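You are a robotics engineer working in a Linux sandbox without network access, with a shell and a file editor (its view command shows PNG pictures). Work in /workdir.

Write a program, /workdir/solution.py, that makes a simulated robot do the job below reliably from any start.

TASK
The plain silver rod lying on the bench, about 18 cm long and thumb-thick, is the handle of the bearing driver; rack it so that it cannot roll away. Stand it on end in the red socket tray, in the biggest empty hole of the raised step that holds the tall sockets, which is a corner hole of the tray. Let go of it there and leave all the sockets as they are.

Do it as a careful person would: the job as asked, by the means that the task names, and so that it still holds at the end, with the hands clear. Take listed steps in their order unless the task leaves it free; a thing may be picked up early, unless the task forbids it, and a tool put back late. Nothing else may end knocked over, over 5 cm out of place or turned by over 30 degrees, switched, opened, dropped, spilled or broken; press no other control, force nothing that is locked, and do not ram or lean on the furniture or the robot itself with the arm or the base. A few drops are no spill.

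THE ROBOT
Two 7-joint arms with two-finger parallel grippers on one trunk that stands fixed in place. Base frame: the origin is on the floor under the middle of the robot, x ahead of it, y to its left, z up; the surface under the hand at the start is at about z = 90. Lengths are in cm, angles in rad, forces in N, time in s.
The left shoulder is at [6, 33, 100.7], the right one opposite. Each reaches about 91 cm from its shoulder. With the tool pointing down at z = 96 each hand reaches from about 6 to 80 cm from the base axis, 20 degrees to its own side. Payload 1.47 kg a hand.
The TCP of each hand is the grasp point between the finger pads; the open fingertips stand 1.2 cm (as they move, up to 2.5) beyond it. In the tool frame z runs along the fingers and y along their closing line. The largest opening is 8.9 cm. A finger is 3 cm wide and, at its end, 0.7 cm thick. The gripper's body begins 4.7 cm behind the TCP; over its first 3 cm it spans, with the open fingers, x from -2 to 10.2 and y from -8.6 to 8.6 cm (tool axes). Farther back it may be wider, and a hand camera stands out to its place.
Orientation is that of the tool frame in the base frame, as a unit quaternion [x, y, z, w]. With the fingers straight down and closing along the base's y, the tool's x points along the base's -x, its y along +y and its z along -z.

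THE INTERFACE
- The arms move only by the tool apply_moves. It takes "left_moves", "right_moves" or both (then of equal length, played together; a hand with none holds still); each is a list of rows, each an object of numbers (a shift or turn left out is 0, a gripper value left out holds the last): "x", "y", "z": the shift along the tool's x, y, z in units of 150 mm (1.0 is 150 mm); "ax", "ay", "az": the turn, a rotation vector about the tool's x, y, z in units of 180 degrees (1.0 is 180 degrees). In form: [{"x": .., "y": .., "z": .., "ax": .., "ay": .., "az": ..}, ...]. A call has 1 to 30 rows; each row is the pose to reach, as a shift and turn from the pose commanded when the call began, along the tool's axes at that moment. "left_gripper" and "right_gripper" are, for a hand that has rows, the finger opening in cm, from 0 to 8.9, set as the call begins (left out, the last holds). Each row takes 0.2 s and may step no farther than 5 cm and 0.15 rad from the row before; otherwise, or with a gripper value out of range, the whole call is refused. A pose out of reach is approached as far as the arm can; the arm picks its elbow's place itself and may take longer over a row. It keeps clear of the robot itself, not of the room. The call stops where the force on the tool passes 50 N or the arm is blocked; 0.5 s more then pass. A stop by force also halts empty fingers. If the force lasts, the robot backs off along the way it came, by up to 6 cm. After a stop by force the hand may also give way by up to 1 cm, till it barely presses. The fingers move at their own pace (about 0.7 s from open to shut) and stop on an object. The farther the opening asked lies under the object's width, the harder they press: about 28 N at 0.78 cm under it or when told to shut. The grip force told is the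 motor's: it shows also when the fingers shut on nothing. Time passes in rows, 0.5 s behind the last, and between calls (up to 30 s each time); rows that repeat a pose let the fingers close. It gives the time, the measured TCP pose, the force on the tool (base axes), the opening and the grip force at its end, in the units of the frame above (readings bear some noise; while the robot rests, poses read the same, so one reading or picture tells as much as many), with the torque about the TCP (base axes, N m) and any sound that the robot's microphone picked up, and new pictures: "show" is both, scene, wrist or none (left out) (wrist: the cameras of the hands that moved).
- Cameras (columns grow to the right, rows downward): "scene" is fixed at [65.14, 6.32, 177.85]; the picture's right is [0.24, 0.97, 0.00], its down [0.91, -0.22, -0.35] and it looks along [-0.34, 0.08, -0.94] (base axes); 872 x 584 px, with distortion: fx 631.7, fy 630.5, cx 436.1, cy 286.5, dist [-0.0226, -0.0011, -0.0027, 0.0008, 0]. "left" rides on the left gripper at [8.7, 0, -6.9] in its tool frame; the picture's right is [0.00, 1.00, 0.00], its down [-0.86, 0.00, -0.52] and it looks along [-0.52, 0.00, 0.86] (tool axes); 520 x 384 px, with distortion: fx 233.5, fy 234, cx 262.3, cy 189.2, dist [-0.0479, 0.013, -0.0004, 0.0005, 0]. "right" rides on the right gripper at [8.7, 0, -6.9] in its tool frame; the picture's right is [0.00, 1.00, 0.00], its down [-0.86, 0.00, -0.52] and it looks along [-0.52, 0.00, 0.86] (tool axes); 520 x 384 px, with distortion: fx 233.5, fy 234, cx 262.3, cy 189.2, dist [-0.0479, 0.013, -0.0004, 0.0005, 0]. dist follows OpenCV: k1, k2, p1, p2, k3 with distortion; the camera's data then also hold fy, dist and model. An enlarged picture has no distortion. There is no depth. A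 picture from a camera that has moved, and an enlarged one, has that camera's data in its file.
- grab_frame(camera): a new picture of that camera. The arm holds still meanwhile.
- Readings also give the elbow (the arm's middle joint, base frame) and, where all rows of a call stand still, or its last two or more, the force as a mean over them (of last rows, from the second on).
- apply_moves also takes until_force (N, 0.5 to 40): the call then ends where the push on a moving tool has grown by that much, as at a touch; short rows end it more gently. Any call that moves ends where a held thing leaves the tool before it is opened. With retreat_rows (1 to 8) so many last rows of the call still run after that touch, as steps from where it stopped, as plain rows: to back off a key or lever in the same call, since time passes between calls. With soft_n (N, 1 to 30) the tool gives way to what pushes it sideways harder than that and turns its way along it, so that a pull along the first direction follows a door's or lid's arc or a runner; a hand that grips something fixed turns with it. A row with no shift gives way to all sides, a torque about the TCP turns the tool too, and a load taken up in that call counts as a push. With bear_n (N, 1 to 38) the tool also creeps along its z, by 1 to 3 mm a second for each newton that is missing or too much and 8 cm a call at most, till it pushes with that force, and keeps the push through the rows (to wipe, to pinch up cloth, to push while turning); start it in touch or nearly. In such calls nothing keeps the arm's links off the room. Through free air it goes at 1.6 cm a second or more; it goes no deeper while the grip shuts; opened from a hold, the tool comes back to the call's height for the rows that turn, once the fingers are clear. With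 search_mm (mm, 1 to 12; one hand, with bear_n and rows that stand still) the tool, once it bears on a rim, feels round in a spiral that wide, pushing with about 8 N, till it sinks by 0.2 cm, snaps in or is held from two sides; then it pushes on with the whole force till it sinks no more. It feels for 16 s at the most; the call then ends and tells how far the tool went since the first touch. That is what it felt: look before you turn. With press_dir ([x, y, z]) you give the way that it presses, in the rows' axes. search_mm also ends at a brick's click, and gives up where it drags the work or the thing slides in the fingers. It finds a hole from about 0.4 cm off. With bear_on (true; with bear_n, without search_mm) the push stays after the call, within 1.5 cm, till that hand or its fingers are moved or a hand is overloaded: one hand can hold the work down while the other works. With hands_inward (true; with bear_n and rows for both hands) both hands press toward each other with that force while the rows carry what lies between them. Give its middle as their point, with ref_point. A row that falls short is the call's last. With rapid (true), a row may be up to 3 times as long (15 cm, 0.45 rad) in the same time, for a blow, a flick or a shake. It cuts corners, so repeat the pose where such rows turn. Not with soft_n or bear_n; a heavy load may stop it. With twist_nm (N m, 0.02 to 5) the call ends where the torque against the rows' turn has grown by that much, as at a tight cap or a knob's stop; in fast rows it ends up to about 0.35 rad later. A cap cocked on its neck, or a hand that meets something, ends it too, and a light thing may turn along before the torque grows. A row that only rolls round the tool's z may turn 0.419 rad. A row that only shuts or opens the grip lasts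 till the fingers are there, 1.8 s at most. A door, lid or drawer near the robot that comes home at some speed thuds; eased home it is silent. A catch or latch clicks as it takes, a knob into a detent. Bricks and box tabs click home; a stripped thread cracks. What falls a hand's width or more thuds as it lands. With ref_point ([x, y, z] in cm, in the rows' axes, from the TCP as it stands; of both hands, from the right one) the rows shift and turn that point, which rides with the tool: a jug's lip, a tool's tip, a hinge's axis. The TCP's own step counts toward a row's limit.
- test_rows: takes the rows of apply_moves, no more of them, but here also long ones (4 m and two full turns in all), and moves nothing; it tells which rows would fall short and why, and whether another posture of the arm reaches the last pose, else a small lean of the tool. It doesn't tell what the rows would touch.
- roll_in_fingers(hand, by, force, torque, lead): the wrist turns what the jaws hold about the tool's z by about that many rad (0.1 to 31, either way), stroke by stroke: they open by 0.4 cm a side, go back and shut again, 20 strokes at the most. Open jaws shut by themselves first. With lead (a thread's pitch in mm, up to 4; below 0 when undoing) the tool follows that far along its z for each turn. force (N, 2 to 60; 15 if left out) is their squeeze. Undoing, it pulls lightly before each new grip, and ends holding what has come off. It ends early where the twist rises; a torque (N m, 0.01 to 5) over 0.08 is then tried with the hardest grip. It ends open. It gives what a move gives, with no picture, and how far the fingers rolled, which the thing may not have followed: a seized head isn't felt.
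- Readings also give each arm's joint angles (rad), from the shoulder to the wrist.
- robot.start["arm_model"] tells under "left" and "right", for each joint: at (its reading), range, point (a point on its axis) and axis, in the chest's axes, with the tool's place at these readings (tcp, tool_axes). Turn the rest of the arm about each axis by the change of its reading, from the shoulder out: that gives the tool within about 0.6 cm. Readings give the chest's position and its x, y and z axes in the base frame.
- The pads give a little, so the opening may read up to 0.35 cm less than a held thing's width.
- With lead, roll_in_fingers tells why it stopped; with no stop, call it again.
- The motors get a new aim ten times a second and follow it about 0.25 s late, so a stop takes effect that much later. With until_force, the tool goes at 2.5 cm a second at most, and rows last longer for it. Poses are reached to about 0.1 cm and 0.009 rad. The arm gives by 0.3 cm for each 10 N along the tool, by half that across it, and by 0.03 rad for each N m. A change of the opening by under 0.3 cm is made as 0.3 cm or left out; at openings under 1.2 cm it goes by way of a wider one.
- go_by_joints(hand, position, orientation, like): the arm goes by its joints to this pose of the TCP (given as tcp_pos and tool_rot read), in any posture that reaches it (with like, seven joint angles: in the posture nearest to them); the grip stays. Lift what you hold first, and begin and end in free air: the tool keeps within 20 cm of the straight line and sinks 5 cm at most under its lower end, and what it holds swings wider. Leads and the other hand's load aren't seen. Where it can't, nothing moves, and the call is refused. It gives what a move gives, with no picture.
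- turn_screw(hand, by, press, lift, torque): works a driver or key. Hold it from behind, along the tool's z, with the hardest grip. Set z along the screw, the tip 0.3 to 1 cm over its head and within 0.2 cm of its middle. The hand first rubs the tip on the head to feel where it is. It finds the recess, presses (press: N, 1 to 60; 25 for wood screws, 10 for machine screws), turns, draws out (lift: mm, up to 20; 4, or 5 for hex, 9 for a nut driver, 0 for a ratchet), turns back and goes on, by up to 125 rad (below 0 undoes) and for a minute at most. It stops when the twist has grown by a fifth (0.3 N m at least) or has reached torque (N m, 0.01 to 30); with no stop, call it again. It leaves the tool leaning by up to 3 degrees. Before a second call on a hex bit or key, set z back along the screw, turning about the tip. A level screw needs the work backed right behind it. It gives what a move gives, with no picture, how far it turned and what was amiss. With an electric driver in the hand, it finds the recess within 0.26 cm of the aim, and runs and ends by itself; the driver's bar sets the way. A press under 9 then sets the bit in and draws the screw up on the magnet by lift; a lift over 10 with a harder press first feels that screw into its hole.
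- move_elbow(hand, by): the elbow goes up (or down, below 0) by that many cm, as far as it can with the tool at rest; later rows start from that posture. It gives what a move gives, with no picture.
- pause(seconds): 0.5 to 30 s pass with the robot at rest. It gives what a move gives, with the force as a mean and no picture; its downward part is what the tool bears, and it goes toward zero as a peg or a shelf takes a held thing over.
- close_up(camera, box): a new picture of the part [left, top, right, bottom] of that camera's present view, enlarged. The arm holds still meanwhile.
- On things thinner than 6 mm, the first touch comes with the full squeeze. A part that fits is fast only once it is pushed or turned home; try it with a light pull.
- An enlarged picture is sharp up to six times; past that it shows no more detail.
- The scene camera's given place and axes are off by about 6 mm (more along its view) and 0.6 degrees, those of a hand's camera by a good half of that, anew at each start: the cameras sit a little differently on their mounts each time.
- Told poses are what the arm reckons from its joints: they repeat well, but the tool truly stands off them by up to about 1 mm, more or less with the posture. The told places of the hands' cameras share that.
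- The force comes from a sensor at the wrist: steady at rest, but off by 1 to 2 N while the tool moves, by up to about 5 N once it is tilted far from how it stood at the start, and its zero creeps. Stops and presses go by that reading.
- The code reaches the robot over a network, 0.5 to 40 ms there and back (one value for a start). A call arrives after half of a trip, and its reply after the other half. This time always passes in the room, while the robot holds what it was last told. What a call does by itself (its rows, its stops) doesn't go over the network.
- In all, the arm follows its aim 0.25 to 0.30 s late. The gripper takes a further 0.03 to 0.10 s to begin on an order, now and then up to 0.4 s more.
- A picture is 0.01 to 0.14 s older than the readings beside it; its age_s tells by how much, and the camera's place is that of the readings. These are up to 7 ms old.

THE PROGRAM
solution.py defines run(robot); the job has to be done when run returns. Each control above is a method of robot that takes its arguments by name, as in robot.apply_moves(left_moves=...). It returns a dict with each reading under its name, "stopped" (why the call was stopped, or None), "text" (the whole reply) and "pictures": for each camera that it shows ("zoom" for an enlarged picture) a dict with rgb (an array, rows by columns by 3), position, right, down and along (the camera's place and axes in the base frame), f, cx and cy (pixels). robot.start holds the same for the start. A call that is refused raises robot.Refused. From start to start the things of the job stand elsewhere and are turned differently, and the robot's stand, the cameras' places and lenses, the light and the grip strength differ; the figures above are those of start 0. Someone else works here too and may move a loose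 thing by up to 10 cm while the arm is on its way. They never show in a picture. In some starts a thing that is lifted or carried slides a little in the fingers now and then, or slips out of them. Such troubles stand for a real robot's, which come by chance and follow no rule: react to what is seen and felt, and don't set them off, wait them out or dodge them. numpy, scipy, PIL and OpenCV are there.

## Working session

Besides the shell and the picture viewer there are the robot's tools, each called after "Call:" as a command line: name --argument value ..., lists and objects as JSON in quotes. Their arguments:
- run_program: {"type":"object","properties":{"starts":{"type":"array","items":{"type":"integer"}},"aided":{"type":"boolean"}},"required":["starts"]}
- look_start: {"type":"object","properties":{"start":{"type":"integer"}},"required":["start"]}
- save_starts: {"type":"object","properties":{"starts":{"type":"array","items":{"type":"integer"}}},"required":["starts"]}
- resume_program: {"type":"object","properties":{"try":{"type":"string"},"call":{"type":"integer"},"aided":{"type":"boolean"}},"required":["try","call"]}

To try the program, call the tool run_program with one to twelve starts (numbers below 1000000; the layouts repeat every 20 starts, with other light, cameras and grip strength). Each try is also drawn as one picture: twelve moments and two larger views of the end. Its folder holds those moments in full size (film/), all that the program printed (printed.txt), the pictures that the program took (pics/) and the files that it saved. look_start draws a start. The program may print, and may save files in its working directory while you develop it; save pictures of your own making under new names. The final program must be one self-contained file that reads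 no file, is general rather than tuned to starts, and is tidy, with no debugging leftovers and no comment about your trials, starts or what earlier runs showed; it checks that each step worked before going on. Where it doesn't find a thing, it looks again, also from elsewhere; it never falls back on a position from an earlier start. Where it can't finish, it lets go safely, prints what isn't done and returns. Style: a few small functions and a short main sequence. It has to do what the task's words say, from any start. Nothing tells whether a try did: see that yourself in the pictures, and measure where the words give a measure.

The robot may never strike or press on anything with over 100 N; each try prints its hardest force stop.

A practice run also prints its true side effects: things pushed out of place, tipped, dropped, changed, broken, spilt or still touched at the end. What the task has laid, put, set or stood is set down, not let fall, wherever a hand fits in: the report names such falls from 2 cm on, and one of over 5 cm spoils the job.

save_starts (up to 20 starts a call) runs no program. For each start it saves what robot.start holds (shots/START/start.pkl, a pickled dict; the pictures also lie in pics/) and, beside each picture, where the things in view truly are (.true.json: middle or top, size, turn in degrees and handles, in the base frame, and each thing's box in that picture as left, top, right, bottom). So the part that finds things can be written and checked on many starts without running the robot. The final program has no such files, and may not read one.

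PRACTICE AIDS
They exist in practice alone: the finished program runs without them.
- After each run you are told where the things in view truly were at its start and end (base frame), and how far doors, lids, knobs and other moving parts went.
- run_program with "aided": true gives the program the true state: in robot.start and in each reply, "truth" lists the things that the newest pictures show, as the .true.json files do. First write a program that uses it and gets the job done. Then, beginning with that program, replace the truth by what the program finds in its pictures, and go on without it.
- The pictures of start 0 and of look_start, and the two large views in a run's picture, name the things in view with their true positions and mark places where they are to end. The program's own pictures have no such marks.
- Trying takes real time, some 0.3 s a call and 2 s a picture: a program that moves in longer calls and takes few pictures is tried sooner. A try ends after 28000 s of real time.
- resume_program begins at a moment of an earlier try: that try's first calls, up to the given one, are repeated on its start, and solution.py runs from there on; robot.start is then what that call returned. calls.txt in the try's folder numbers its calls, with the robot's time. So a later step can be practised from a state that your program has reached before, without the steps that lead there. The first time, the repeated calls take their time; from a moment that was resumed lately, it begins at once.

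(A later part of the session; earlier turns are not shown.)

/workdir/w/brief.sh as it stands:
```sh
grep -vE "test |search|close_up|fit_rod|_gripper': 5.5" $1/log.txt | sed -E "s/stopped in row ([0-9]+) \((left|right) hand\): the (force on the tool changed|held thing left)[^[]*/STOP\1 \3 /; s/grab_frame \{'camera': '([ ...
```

```bash
cd /workdir; ls runs | tail -20; wc -l w/main.py; bash w/brief.sh runs/033_start31002
```

```text
030_start10804
030_start2012
030_start20905
030_start31002
030_start3113
030_start41109
030_start4214
030_start5315
030_start6416
030_start7517
030_start8618
030_start9719
031_start20905
032_start2012
033_start10804
033_start2012
033_start20905
033_start31002
033_start422
033_start826
625 w/main.py
 6.3 #2 left 24 {} [33.19, 37.93, 118.71] F [0.0, 0.0, -0.3] q [-0.1 1.8 -0.4] [48.1, -19.7, 91.2] 
 8.1 #3 left 6 {} [31.95, 45.01, 120.02] F [-0.1, -0.1, 0.0] q [-0.1 1.8 0.1] [48.1, -19.7, 91.2] 
 14.6 #5 right 24 {} [32.48, -39.67, 119.55] F [0.2, -0.2, -0.1] q [-0.2 1.8 -0.3] [48.1, -19.7, 91.2] 
 16.3 #6 right 6 {} [31.94, -44.98, 119.94] F [0.3, -0.1, 0.0] q [-0.2 1.8 0.2] [48.1, -19.7, 91.2] 
 16.3 #7 scene ([48.1, -19.7, 91.2], 115.0, 0)
 16.3 fit_tray 0.84 [67.65 1.96 95.18] yaw 74.4 rise -0.6 moved [0.26 0. 1.38]
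 16.3 fit_tray 0.49 [73.14 33.8 91.8 ] yaw -105.9 rise -0.5 moved [-0.49 0.52 -2. ]
 16.3 fit_tray 0.33 [71.99 29.7 92.97] yaw -105.2 rise 0.6 moved [-3. 2.08 -0.83]
 16.3 #8 scene ([48.1, -19.7, 91.2], 115.0, 0)
 26.6 #11 right 23 {} [47.33, -18.76, 101.09] F [-0.4, 0.4, 0.3] q [-0. 1.2 -1.7] [48.1, -19.7, 91.2] 
 26.6 #12 right ([48.1, -19.7, 91.2], 115.0, 0)
 29.3 #13 right 5 uf6 [47.8, -18.71, 96.38] F [0.1, 0.6, 0.3] q [-0.3 1.1 -1.4] [48.1, -19.7, 91.2] 
 29.3 #14 right ([48.1, -19.7, 91.2], 115.0, 0)
 31.5 #15 right 7 uf6 [47.94, -18.66, 92.89] F [0.2, 0.4, 0.4] q [-0.3 1. -1.4] [48.1, -19.7, 91.2] 
 32.6 #16 right 1 {g: 0} [47.96, -18.66, 93.0] F [-0.3, 0.1, 0.3] q [-0.3 1. -1.4] [48.4, -19.6, 91.2] 
 32.6 #17 right ([48.4, -19.6, 91.2], 115.0, 6)
 34.0 #19 right ([48.4, -19.6, 91.2], 115.0, 6)
 34.0 follow 0.35 0.53 0.39 0.38 0.36 0.35 held [-0.5 -0.31 -1.93] 15.3 foot [ 52.63 -27.73 91.25] rise 0.1
 37.0 #20 right 20 {} [49.77, -8.01, 98.12] F [0.2, 0.0, 0.1] q [ 0. 1.2 -1.4] STOP10 held thing left [49.9, -10.3, 91.2] 
 39.1 PRINT Setback: STOP10 held thing left 
 45.6 #24 right 24 {} [31.86, -45.0, 120.06] F [0.3, 0.2, 0.0] q [-0.2 1.8 0.2] [49.9, -10.3, 91.2] 
 45.6 #25 scene ([49.9, -10.3, 91.2], 115.0, 20)
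 45.6 fit_tray 0.85 [67.66 1.97 95.14] yaw 74.4 rise -0.6 moved [ 0.27 -0.01 1.34]
 45.6 fit_tray 0.49 [73.11 33.82 91.8 ] yaw -105.9 rise -0.6 moved [-0.5 0.49 -2. ]
 45.6 fit_tray 0.33 [71.99 29.7 92.98] yaw -105.2 rise 0.5 moved [-3. 2.07 -0.82]
 45.6 #26 scene ([49.9, -10.3, 91.2], 115.0, 20)
 55.1 #29 right 23 {} [49.47, -9.32, 100.65] F [0.5, -0.1, -0.2] q [ 0.1 1.2 -1.6] [49.9, -10.3, 91.2] 
 55.1 #30 right ([49.9, -10.3, 91.2], 115.0, 20)
 57.6 #31 right 5 uf6 [49.65, -9.12, 96.39] F [0.5, 0.3, 0.1] q [-0.3 1.1 -1.3] [49.9, -10.3, 91.2] 
 57.6 #32 right ([49.9, -10.3, 91.2], 115.0, 20)
 59.8 #33 right 7 uf6 [49.84, -9.28, 92.94] F [0.1, 0.2, 0.4] q [-0.3 1.1 -1.3] [49.9, -10.3, 91.2] 
 61.0 #34 right 1 {g: 0} [49.84, -9.26, 92.92] F [0.5, 0.6, 0.4] q [-0.3 1.1 -1.3] [50.2, -10.1, 91.2] 
 61.0 #35 right ([50.2, -10.1, 91.2], 115.0, 18)
 62.2 #37 right ([50.2, -10.1, 91.2], 115.0, 18)
 62.2 follow 0.37 0.55 0.40 0.37 0.38 0.37 held [-0.44 -0.32 -1.86] 15.4 foot [ 54.37 -18.31 91.19] rise 0.3
 66.7 #38 right 17 {} [49.74, -8.07, 98.11] F [0.1, 0.4, -2.0] q [ 0. 1.2 -0.2] [49.4, -8.4, 96.2] 
 69.1 #39 right 9 {} [60.07, -16.92, 104.66] F [-1.3, -1.4, -3.9] q [ 1.2 0.3 -1.6] [61.1, -16.1, 103.2] 
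 71.5 #40 right 5 uf8 [63.07, -20.43, 104.92] F [-2.2, -2.4, -3.8] q [ 1.9 0.7 -2.3] [64.4, -19.3, 104.0] 
 72.5 #42 right ([64.4, -19.3, 104.0], -52.0, 90)
 72.5 follow 0.37 0.55 0.42 0.42 0.38 0.40 held [-0.27 -0.37 -1.9 ] 15.7 foot [ 64.69 -19.44 94.98] rise 89.5
 75.5 #43 right 5 {} [65.11, -12.83, 104.85] F [-2.4, -2.5, -4.0] q [ 2.1 0.6 -2.2] [66.4, -11.7, 103.9] 
 76.5 #45 right ([66.4, -11.7, 103.9], 3.0, 90)
 76.5 follow 0.41 0.55 0.41 0.40 0.38 0.41 held [-0.26 -0.32 -1.87] 15.7 foot [ 66.61 -11.84 94.89] rise 89.6
 76.5 fit_tray 0.72 [67.87 2.03 94. ] yaw 74.9 rise 1.1 moved [ 0.11 -0.19 0.2 ]
 76.5 fit_tray 0.72 [67.87 2.03 94.01] yaw 74.9 rise 1.1 moved [ 0.12 -0.19 0.21]
 83.4 #46 right 15 uf4 [65.99, -2.19, 105.02] F [-2.9, -1.6, -1.9] q [ 2.3 0.5 -2.2] STOP13 force on the tool changed [67.2, -1.2, 99.2] 
 84.5 #48 right ([67.2, -1.3, 99.2], 36.0, 89)
 84.5 follow 0.28 0.26 0.42 0.59 0.53 0.37 held [-4.7 -0.29 -2.78] 15.9 foot [67.34 -1.43 90.53] rise 89.4
 84.5 fit_tray 0.47 [67.97 2.16 93.93] yaw 75.0 rise 1.2 moved [ 0.15 -0.06 -0.08]
 85.9 #50 right ([67.2, -1.3, 99.2], 37.0, 89)
 85.9 follow 0.31 0.24 0.43 0.58 0.53 0.36 held [-4.66 -0.28 -2.75] 16.0 foot [67.34 -1.42 90.58] rise 89.2
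 85.9 PRINT Taking the rod anew: the rod sits badly in the fingers.
 88.4 #53 right ([67.2, -1.3, 99.2], 39.0, 89)
 88.4 follow 0.31 0.25 0.42 0.59 0.53 0.37 held [-4.72 -0.32 -2.7 ] 15.4 foot [67.26 -1.59 90.53] rise 89.9
 90.1 #54 right 18 uf6 [66.09, -2.31, 105.01] F [-2.3, -1.6, -1.8] q [ 2.3 0.5 -2.2] STOP3 force on the tool changed [67.2, -1.4, 99.2] 
 93.5 #56 right 5 {} [59.4, -8.4, 109.09] F [-2.0, -2.3, -2.1] q [ 2.2 0.3 -2.4] [67.1, -1.5, 99.2] 
 93.5 #57 right ([67.1, -1.5, 99.2], 145.0, 90)
 95.6 #58 right 5 {} [62.15, -6.32, 100.4] F [-2.6, -2.4, -2.2] q [ 2.4 0.6 -2.5] [67.1, -1.5, 99.2] 
 98.5 #59 right 12 uf6 [66.6, -2.36, 100.42] F [-2.2, -2.6, -2.0] q [ 2.4 0.7 -2.3] [67.1, -1.5, 99.2] 
 99.7 #60 right 1 {g: 0} [66.61, -2.35, 100.48] F [-2.3, -2.4, -0.8] q [ 2.4 0.7 -2.3] [67.4, -1.7, 99.2] 
 100.7 #62 right ([67.4, -1.7, 99.2], 119.0, 90)
 102.0 #64 right ([67.4, -1.8, 99.2], 120.0, 90)
 102.0 follow 0.39 0.55 0.40 0.38 0.44 0.44 held [-0.92 -0.36 -1.05] 13.5 foot [67.31 -2.27 90.13] rise 88.7
 104.7 #65 right 8 {} [65.87, -11.9, 105.38] F [-2.0, -1.8, -0.2] q [ 2.2 0.7 -2.3] [67.4, -10.6, 99.3] 
 105.7 #67 right ([67.4, -10.6, 99.3], -137.0, 94)
 105.7 follow 0.25 0.30 0.40 0.59 0.52 0.30 held [-4.67 -0.35 -3.59] 22.2 foot [68.95 -9.64 90.91] rise 81.3
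 105.7 PRINT Taking the rod anew: the rod sits badly in the fingers.
 108.2 #70 right ([67.4, -10.6, 99.3], -137.0, 94)
 108.2 follow 0.29 0.31 0.37 0.48 0.51 0.31 held [-4.71 -0.35 -3.56] 21.8 foot [68.87 -9.71 90.87] rise 81.7
 110.8 #71 right 22 uf6 [67.55, -10.41, 105.98] F [-2.0, -2.1, -2.0] q [ 1.9 0.5 -2. ] STOP8 force on the tool changed [67.9, -10.2, 99.2] 
 113.5 #73 right 5 {} [60.83, -16.35, 110.02] F [-2.0, -2.0, -2.1] q [ 1.6 0.3 -1.9] [67.8, -10.2, 99.2] 
 113.5 #74 right ([67.8, -10.2, 99.2], -176.0, 90)
 115.3 #75 right 5 {} [62.77, -15.17, 100.54] F [-2.4, -2.4, -2.0] q [ 2.2 0.7 -2.4] [67.8, -10.2, 99.2] 
 118.2 #76 right 12 uf6 [67.14, -11.1, 100.6] F [-2.5, -2.5, -2.1] q [ 2.3 0.8 -2.3] [67.8, -10.2, 99.2] 
 119.6 #77 right 1 {g: 0} [67.11, -11.05, 100.62] F [-2.7, -1.8, -1.9] q [ 2.3 0.8 -2.3] [68.0, -10.3, 99.2] 
 120.6 #79 right ([68.0, -10.3, 99.2], -27.0, 90)
 121.9 #81 right ([68.0, -10.3, 99.2], -26.0, 90)
 121.9 follow 0.30 0.51 0.34 0.34 0.37 0.39 held [-0.95 -0.25 -1.24] 13.5 foot [ 67.67 -10.64 90.18] rise 88.1
 123.9 #82 right 4 {} [65.99, -12.32, 105.38] F [-2.5, -2.1, -3.7] q [ 2.1 0.7 -2.3] [66.9, -11.6, 104.0] 
 124.9 #84 right ([66.9, -11.6, 104.0], -145.0, 91)
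 124.9 follow 0.35 0.55 0.36 0.33 0.35 0.37 held [-0.92 -0.22 -1.21] 13.8 foot [ 66.8 -11.77 95. ] rise 89.3
 124.9 fit_tray 0.73 [67.92 2.23 93.79] yaw 74.9 rise 1.4 moved [ 0.2 0. -0.21]
 124.9 fit_tray 0.73 [67.9 2.16 93.89] yaw 74.9 rise 1.3 moved [ 0.13 0. -0.12]
 133.4 #85 right 15 uf4 [67.11, 1.68, 105.26] F [-2.1, -2.3, -3.7] q [ 2.4 0.5 -2.2] [68.0, 2.4, 103.9] 
 134.4 #87 right ([68.1, 2.4, 103.8], -129.0, 91)
 134.4 follow 0.39 0.48 0.37 0.54 0.54 0.47 held [-6.46 -0.09 -0.57] 22.4 foot [67.48 1.92 89.71] rise 81.2
 134.4 fit_tray 0.49 [67.89 2.16 94.09] yaw 74.8 rise 0.9 moved [-0.07 0.01 0.29]
 136.1 #89 right ([68.1, 2.4, 103.8], -129.0, 91)
 136.1 follow 0.40 0.48 0.37 0.54 0.54 0.48 held [-6.72 -0.05 -0.35] 20.3 foot [66.97 1.58 89.47] rise 83.2
 136.1 PRINT Taking the rod anew: the rod sits badly in the fingers.
 138.8 #92 right ([68.1, 2.4, 103.8], -130.0, 91)
 138.8 follow 0.40 0.47 0.37 0.55 0.54 0.47 held [-6.63 -0.02 -0.3 ] 20.3 foot [66.89 1.62 89.57] rise 83.2
 142.5 #93 right 18 uf6 [67.16, 1.64, 100.96] F [-2.5, -2.3, -1.8] q [ 2.5 0.6 -2.3] STOP13 force on the tool changed [68.1, 2.4, 99.6] 
 145.3 #95 right 5 {} [60.52, -4.39, 104.96] F [-2.8, -2.5, -1.8] q [ 2.4 0.5 -2.5] [68.2, 2.6, 99.6] 
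 145.3 #96 right ([68.2, 2.6, 99.6], -10.0, 90)
 147.1 #97 right 3 {} [63.44, -2.17, 100.54] F [-2.8, -3.0, -2.1] q [ 2.5 0.6 -2.4] [68.2, 2.6, 99.6] 
 150.3 #98 right 13 uf6 [67.97, 1.89, 100.62] F [-2.4, -2.2, -1.9] q [ 2.4 0.6 -2.2] [68.2, 2.6, 99.6] 
 151.4 #99 right 1 {g: 0} [67.96, 1.94, 100.66] F [-3.0, -1.9, -1.1] q [ 2.4 0.6 -2.2] [68.5, 2.4, 99.6] 
 152.5 #101 right ([68.5, 2.4, 99.6], 40.0, 90)
 153.8 #103 right ([68.5, 2.4, 99.6], 39.0, 90)
 153.8 follow 0.38 0.56 0.40 0.39 0.44 0.45 held [-0.81 -0.35 -0.69] 13.2 foot [68.34 1.76 90.5 ] rise 88.2
 157.1 #104 right 10 {} [66.28, -11.67, 104.97] F [-2.4, -2.6, -3.4] q [ 2.2 0.7 -2.3] [69.6, -8.8, 101.0] 
 158.1 #106 right ([69.6, -8.7, 101.0], -139.0, 100)
 158.1 follow 0.27 0.29 0.32 0.36 0.36 0.26 held [-5.97 -0.51 -2.41] 20.2 foot [ 68.17 -10.68 89.49] rise 83.2
 158.1 PRINT Taking the rod anew: the rod sits badly in the fingers.
 160.7 #109 right ([69.6, -8.7, 101.0], -139.0, 100)
 160.7 follow 0.29 0.30 0.31 0.36 0.37 0.28 held [-5.92 -0.53 -2.4 ] 20.4 foot [ 68.24 -10.7 89.54] rise 83.0
 163.2 #110 right 21 uf6 [67.64, -10.4, 105.36] F [-2.1, -2.4, -2.6] q [ 2. 0.6 -2.1] STOP7 force on the tool changed [70.7, -7.8, 101.0] 
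 166.0 #112 right 5 {} [60.98, -16.43, 109.45] F [-2.2, -2.4, -1.9] q [ 1.7 0.3 -2. ] [68.1, -9.8, 92.6] 
 166.0 #113 right ([68.1, -9.8, 92.6], -139.0, 82)
 167.8 #114 right 5 {} [63.12, -16.78, 100.43] F [-2.4, -2.5, -1.7] q [ 2.1 0.8 -2.4] [68.1, -9.8, 92.6] 
 170.8 #115 right 12 uf6 [67.47, -12.69, 100.36] F [-2.2, -2.4, -1.9] q [ 2.2 0.8 -2.3] [68.1, -9.8, 92.6] 
 171.9 #116 right 1 {g: 0} [67.46, -12.71, 100.41] F [-2.6, -2.3, -2.1] q [ 2.2 0.8 -2.3] [68.1, -9.8, 92.6] 
 175.0 PRINT Setback: the rod is not in the hand.
 181.3 #121 right 19 {} [32.08, -44.96, 120.16] F [0.2, 0.3, -0.2] q [0. 1.8 0. ] [68.1, -9.8, 92.6] 
 181.3 #122 scene ([68.1, -9.8, 92.6], -139.0, 82)
 181.3 fit_tray 0.81 [70.45 0.85 95.08] yaw 79.4 rise -0.5 moved [0.33 0.03 1.28]
 181.3 fit_tray 0.49 [73.17 33.06 91.8 ] yaw -100.7 rise -0.6 moved [-0.21 0.25 -2. ]
 181.3 fit_tray 0.38 [72.44 29.04 92.52] yaw -101.0 rise 0.6 moved [-3. 1.51 -1.28]
 181.3 #123 scene ([68.1, -9.8, 92.6], -139.0, 82)
 190.7 #126 right 19 {} [67.0, -10.96, 101.01] F [-0.5, 0.4, -0.1] q [-0.4 1.6 2.9] [68.1, -9.8, 92.6] 
 190.7 #127 right ([68.1, -9.8, 92.6], -139.0, 82)
 194.5 #128 right 5 uf6 [67.11, -10.36, 96.38] F [-0.4, -0.2, -0.4] q [-0.3 1. 2.9] [68.1, -9.8, 92.6] 
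 194.5 #129 right ([68.1, -9.8, 92.6], -139.0, 82)
 196.8 #130 right 7 uf6 [67.35, -10.46, 92.88] F [-0.2, -0.5, -0.5] q [-0.4 0.9 3. ] [68.1, -9.8, 92.6] 
 197.9 #131 right 1 {g: 0} [67.28, -10.44, 92.87] F [-1.4, 0.8, -0.6] q [-0.4 0.9 3. ] [68.0, -9.8, 92.7] 
 197.9 #132 right ([68.0, -9.8, 92.7], -140.0, 81)
 199.3 #134 right ([68.0, -9.8, 92.7], -140.0, 81)
 199.3 follow 0.43 0.46 0.35 0.37 0.40 0.39 held [-0.69 0.01 -1.71] 10.8 foot [75.25 -3.97 92.08] rise -4.3
 202.2 #135 right 24 {} [57.65, -10.63, 97.68] F [-0.2, 0.1, 0.0] q [-0.3 1.2 2.7] STOP9 held thing left [61.6, -10.1, 91.2] 
 204.2 PRINT Setback: STOP9 held thing left 
 209.3 #139 right 17 {} [31.98, -45.04, 119.96] F [-0.1, 0.1, -0.2] q [-0. 1.8 0. ] [61.6, -10.1, 91.2] 
 209.3 #140 scene ([61.6, -10.1, 91.2], -128.0, 66)
 209.3 fit_tray 0.81 [70.43 0.87 95. ] yaw 79.3 rise -0.4 moved [0.34 0.06 1.2 ]
 209.3 fit_tray 0.49 [73.17 33.06 91.8 ] yaw -100.7 rise -0.6 moved [-0.21 0.25 -2. ]
 209.3 fit_tray 0.38 [72.44 29.04 92.49] yaw -101.1 rise 0.6 moved [-3. 1.51 -1.31]
 209.3 #141 scene ([61.6, -10.1, 91.2], -128.0, 66)
 219.4 #144 right 18 {} [61.36, -11.6, 101.09] F [0.0, 0.2, -0.1] q [-0.4 1.5 2.8] [61.6, -10.1, 91.2] 
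 219.4 #145 right ([61.6, -10.1, 91.2], -128.0, 66)
 223.5 #146 right 5 uf6 [60.8, -10.82, 96.32] F [-0.4, -0.3, -0.5] q [-0.2 0.9 2.7] [61.6, -10.1, 91.2] 
 223.5 #147 right ([61.6, -10.1, 91.2], -128.0, 66)
 225.8 #148 right 7 uf6 [60.81, -10.81, 92.92] F [-0.5, -0.4, -0.4] q [-0.2 0.8 2.7] [61.6, -10.1, 91.2] 
 226.9 #149 right 1 {g: 0} [60.83, -10.81, 92.94] F [0.2, -0.5, -0.5] q [-0.2 0.8 2.7] [61.5, -10.0, 91.2] 
 226.9 #150 right ([61.5, -10.0, 91.2], -128.0, 66)
 228.2 #152 right ([61.5, -10.0, 91.2], -128.0, 66)
 228.2 follow 0.43 0.64 0.42 0.42 0.41 0.39 held [-0.48 -0.15 -1.81] 15.4 foot [67. -2.74 91.3 ] rise 0.1
 234.1 #153 right 24 {} [53.49, -10.54, 97.95] F [-0.5, 0.1, -2.3] q [-0.5 1.3 0.6] [53.0, -10.7, 96.0] 
 235.4 #154 right 4 {} [53.45, -10.52, 98.06] F [-0.1, 0.2, -2.2] q [-0.6 1.3 0.1] [53.0, -10.9, 96.1] 
 238.6 #155 right 9 {} [63.34, -18.45, 104.67] F [-1.7, -1.6, -3.7] q [-0.9 0.2 0. ] [64.4, -17.6, 103.1] 
 240.9 #156 right 5 uf8 [66.13, -21.59, 104.98] F [-2.4, -1.9, -4.1] q [-1. -0.3 -0.1] [67.5, -20.5, 103.9] 
 242.0 #158 right ([67.5, -20.6, 103.9], 156.0, 90)
 242.0 follow 0.27 0.39 0.39 0.36 0.36 0.40 held [-0.38 -0.3 -1.95] 15.8 foot [ 67.77 -20.68 94.93] rise 89.4
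 244.8 #159 right 5 {} [67.33, -13.76, 104.76] F [-2.2, -2.2, -3.8] q [-0.8 -0.4 -0.1] [68.7, -12.7, 103.7] 
 245.8 #161 right ([68.7, -12.7, 103.8], 8.0, 90)
 245.8 follow 0.37 0.58 0.40 0.37 0.42 0.42 held [-0.34 -0.28 -1.93] 15.7 foot [ 68.85 -12.81 94.77] rise 89.7
 245.8 fit_tray 0.73 [70.7 1.01 93.98] yaw 79.8 rise 1.1 moved [ 0.18 -0.25 0.18]
 245.8 fit_tray 0.73 [70.7 0.95 94.03] yaw 79.9 rise 1.1 moved [ 0.12 -0.26 0.23]
 253.9 #162 right 15 uf4 [69.23, 0.08, 104.98] F [-2.4, -2.5, -4.0] q [-0.3 -0.5 -0.2] [70.6, 1.2, 103.8] 
 255.0 #164 right ([70.6, 1.2, 103.8], 108.0, 90)
 255.0 follow 0.34 0.48 0.36 0.44 0.53 0.51 held [-0.46 -0.32 -1.99] 16.0 foot [70.85 0.98 94.76] rise 89.8
 255.0 fit_tray 0.56 [70.77 1.01 94.07] yaw 79.8 rise 1.0 moved [ 0.02 -0.07 0.09]
 258.8 #165 right 15 uf5 [69.2, 0.15, 100.77] F [-2.0, -2.3, -2.0] q [-0.3 -0.6 -0.3] STOP13 force on the tool changed [70.6, 1.2, 99.6] 
 259.8 #167 right ([70.6, 1.2, 99.6], 86.0, 90)
 259.8 follow 0.36 0.44 0.44 0.44 0.42 0.36 held [-0.47 -0.34 -1.98] 16.2 foot [70.87 1.08 90.58] rise 89.4
 263.0 #169 right 5 {} [62.25, -5.67, 104.77] F [-1.8, -1.9, -1.9] q [-0.5 -0.6 -0. ] [70.6, 1.1, 99.6] 
 263.0 #170 right ([70.6, 1.1, 99.6], 4.0, 90)
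 263.0 PRINT Done: the rod stands in the corner hole of the red tray.
 270.6 #172 right 17 {} [32.15, -45.08, 119.67] F [-0.2, 0.2, 0.2] q [-0.5 2. 0.6] [70.6, 1.1, 99.6] 
```

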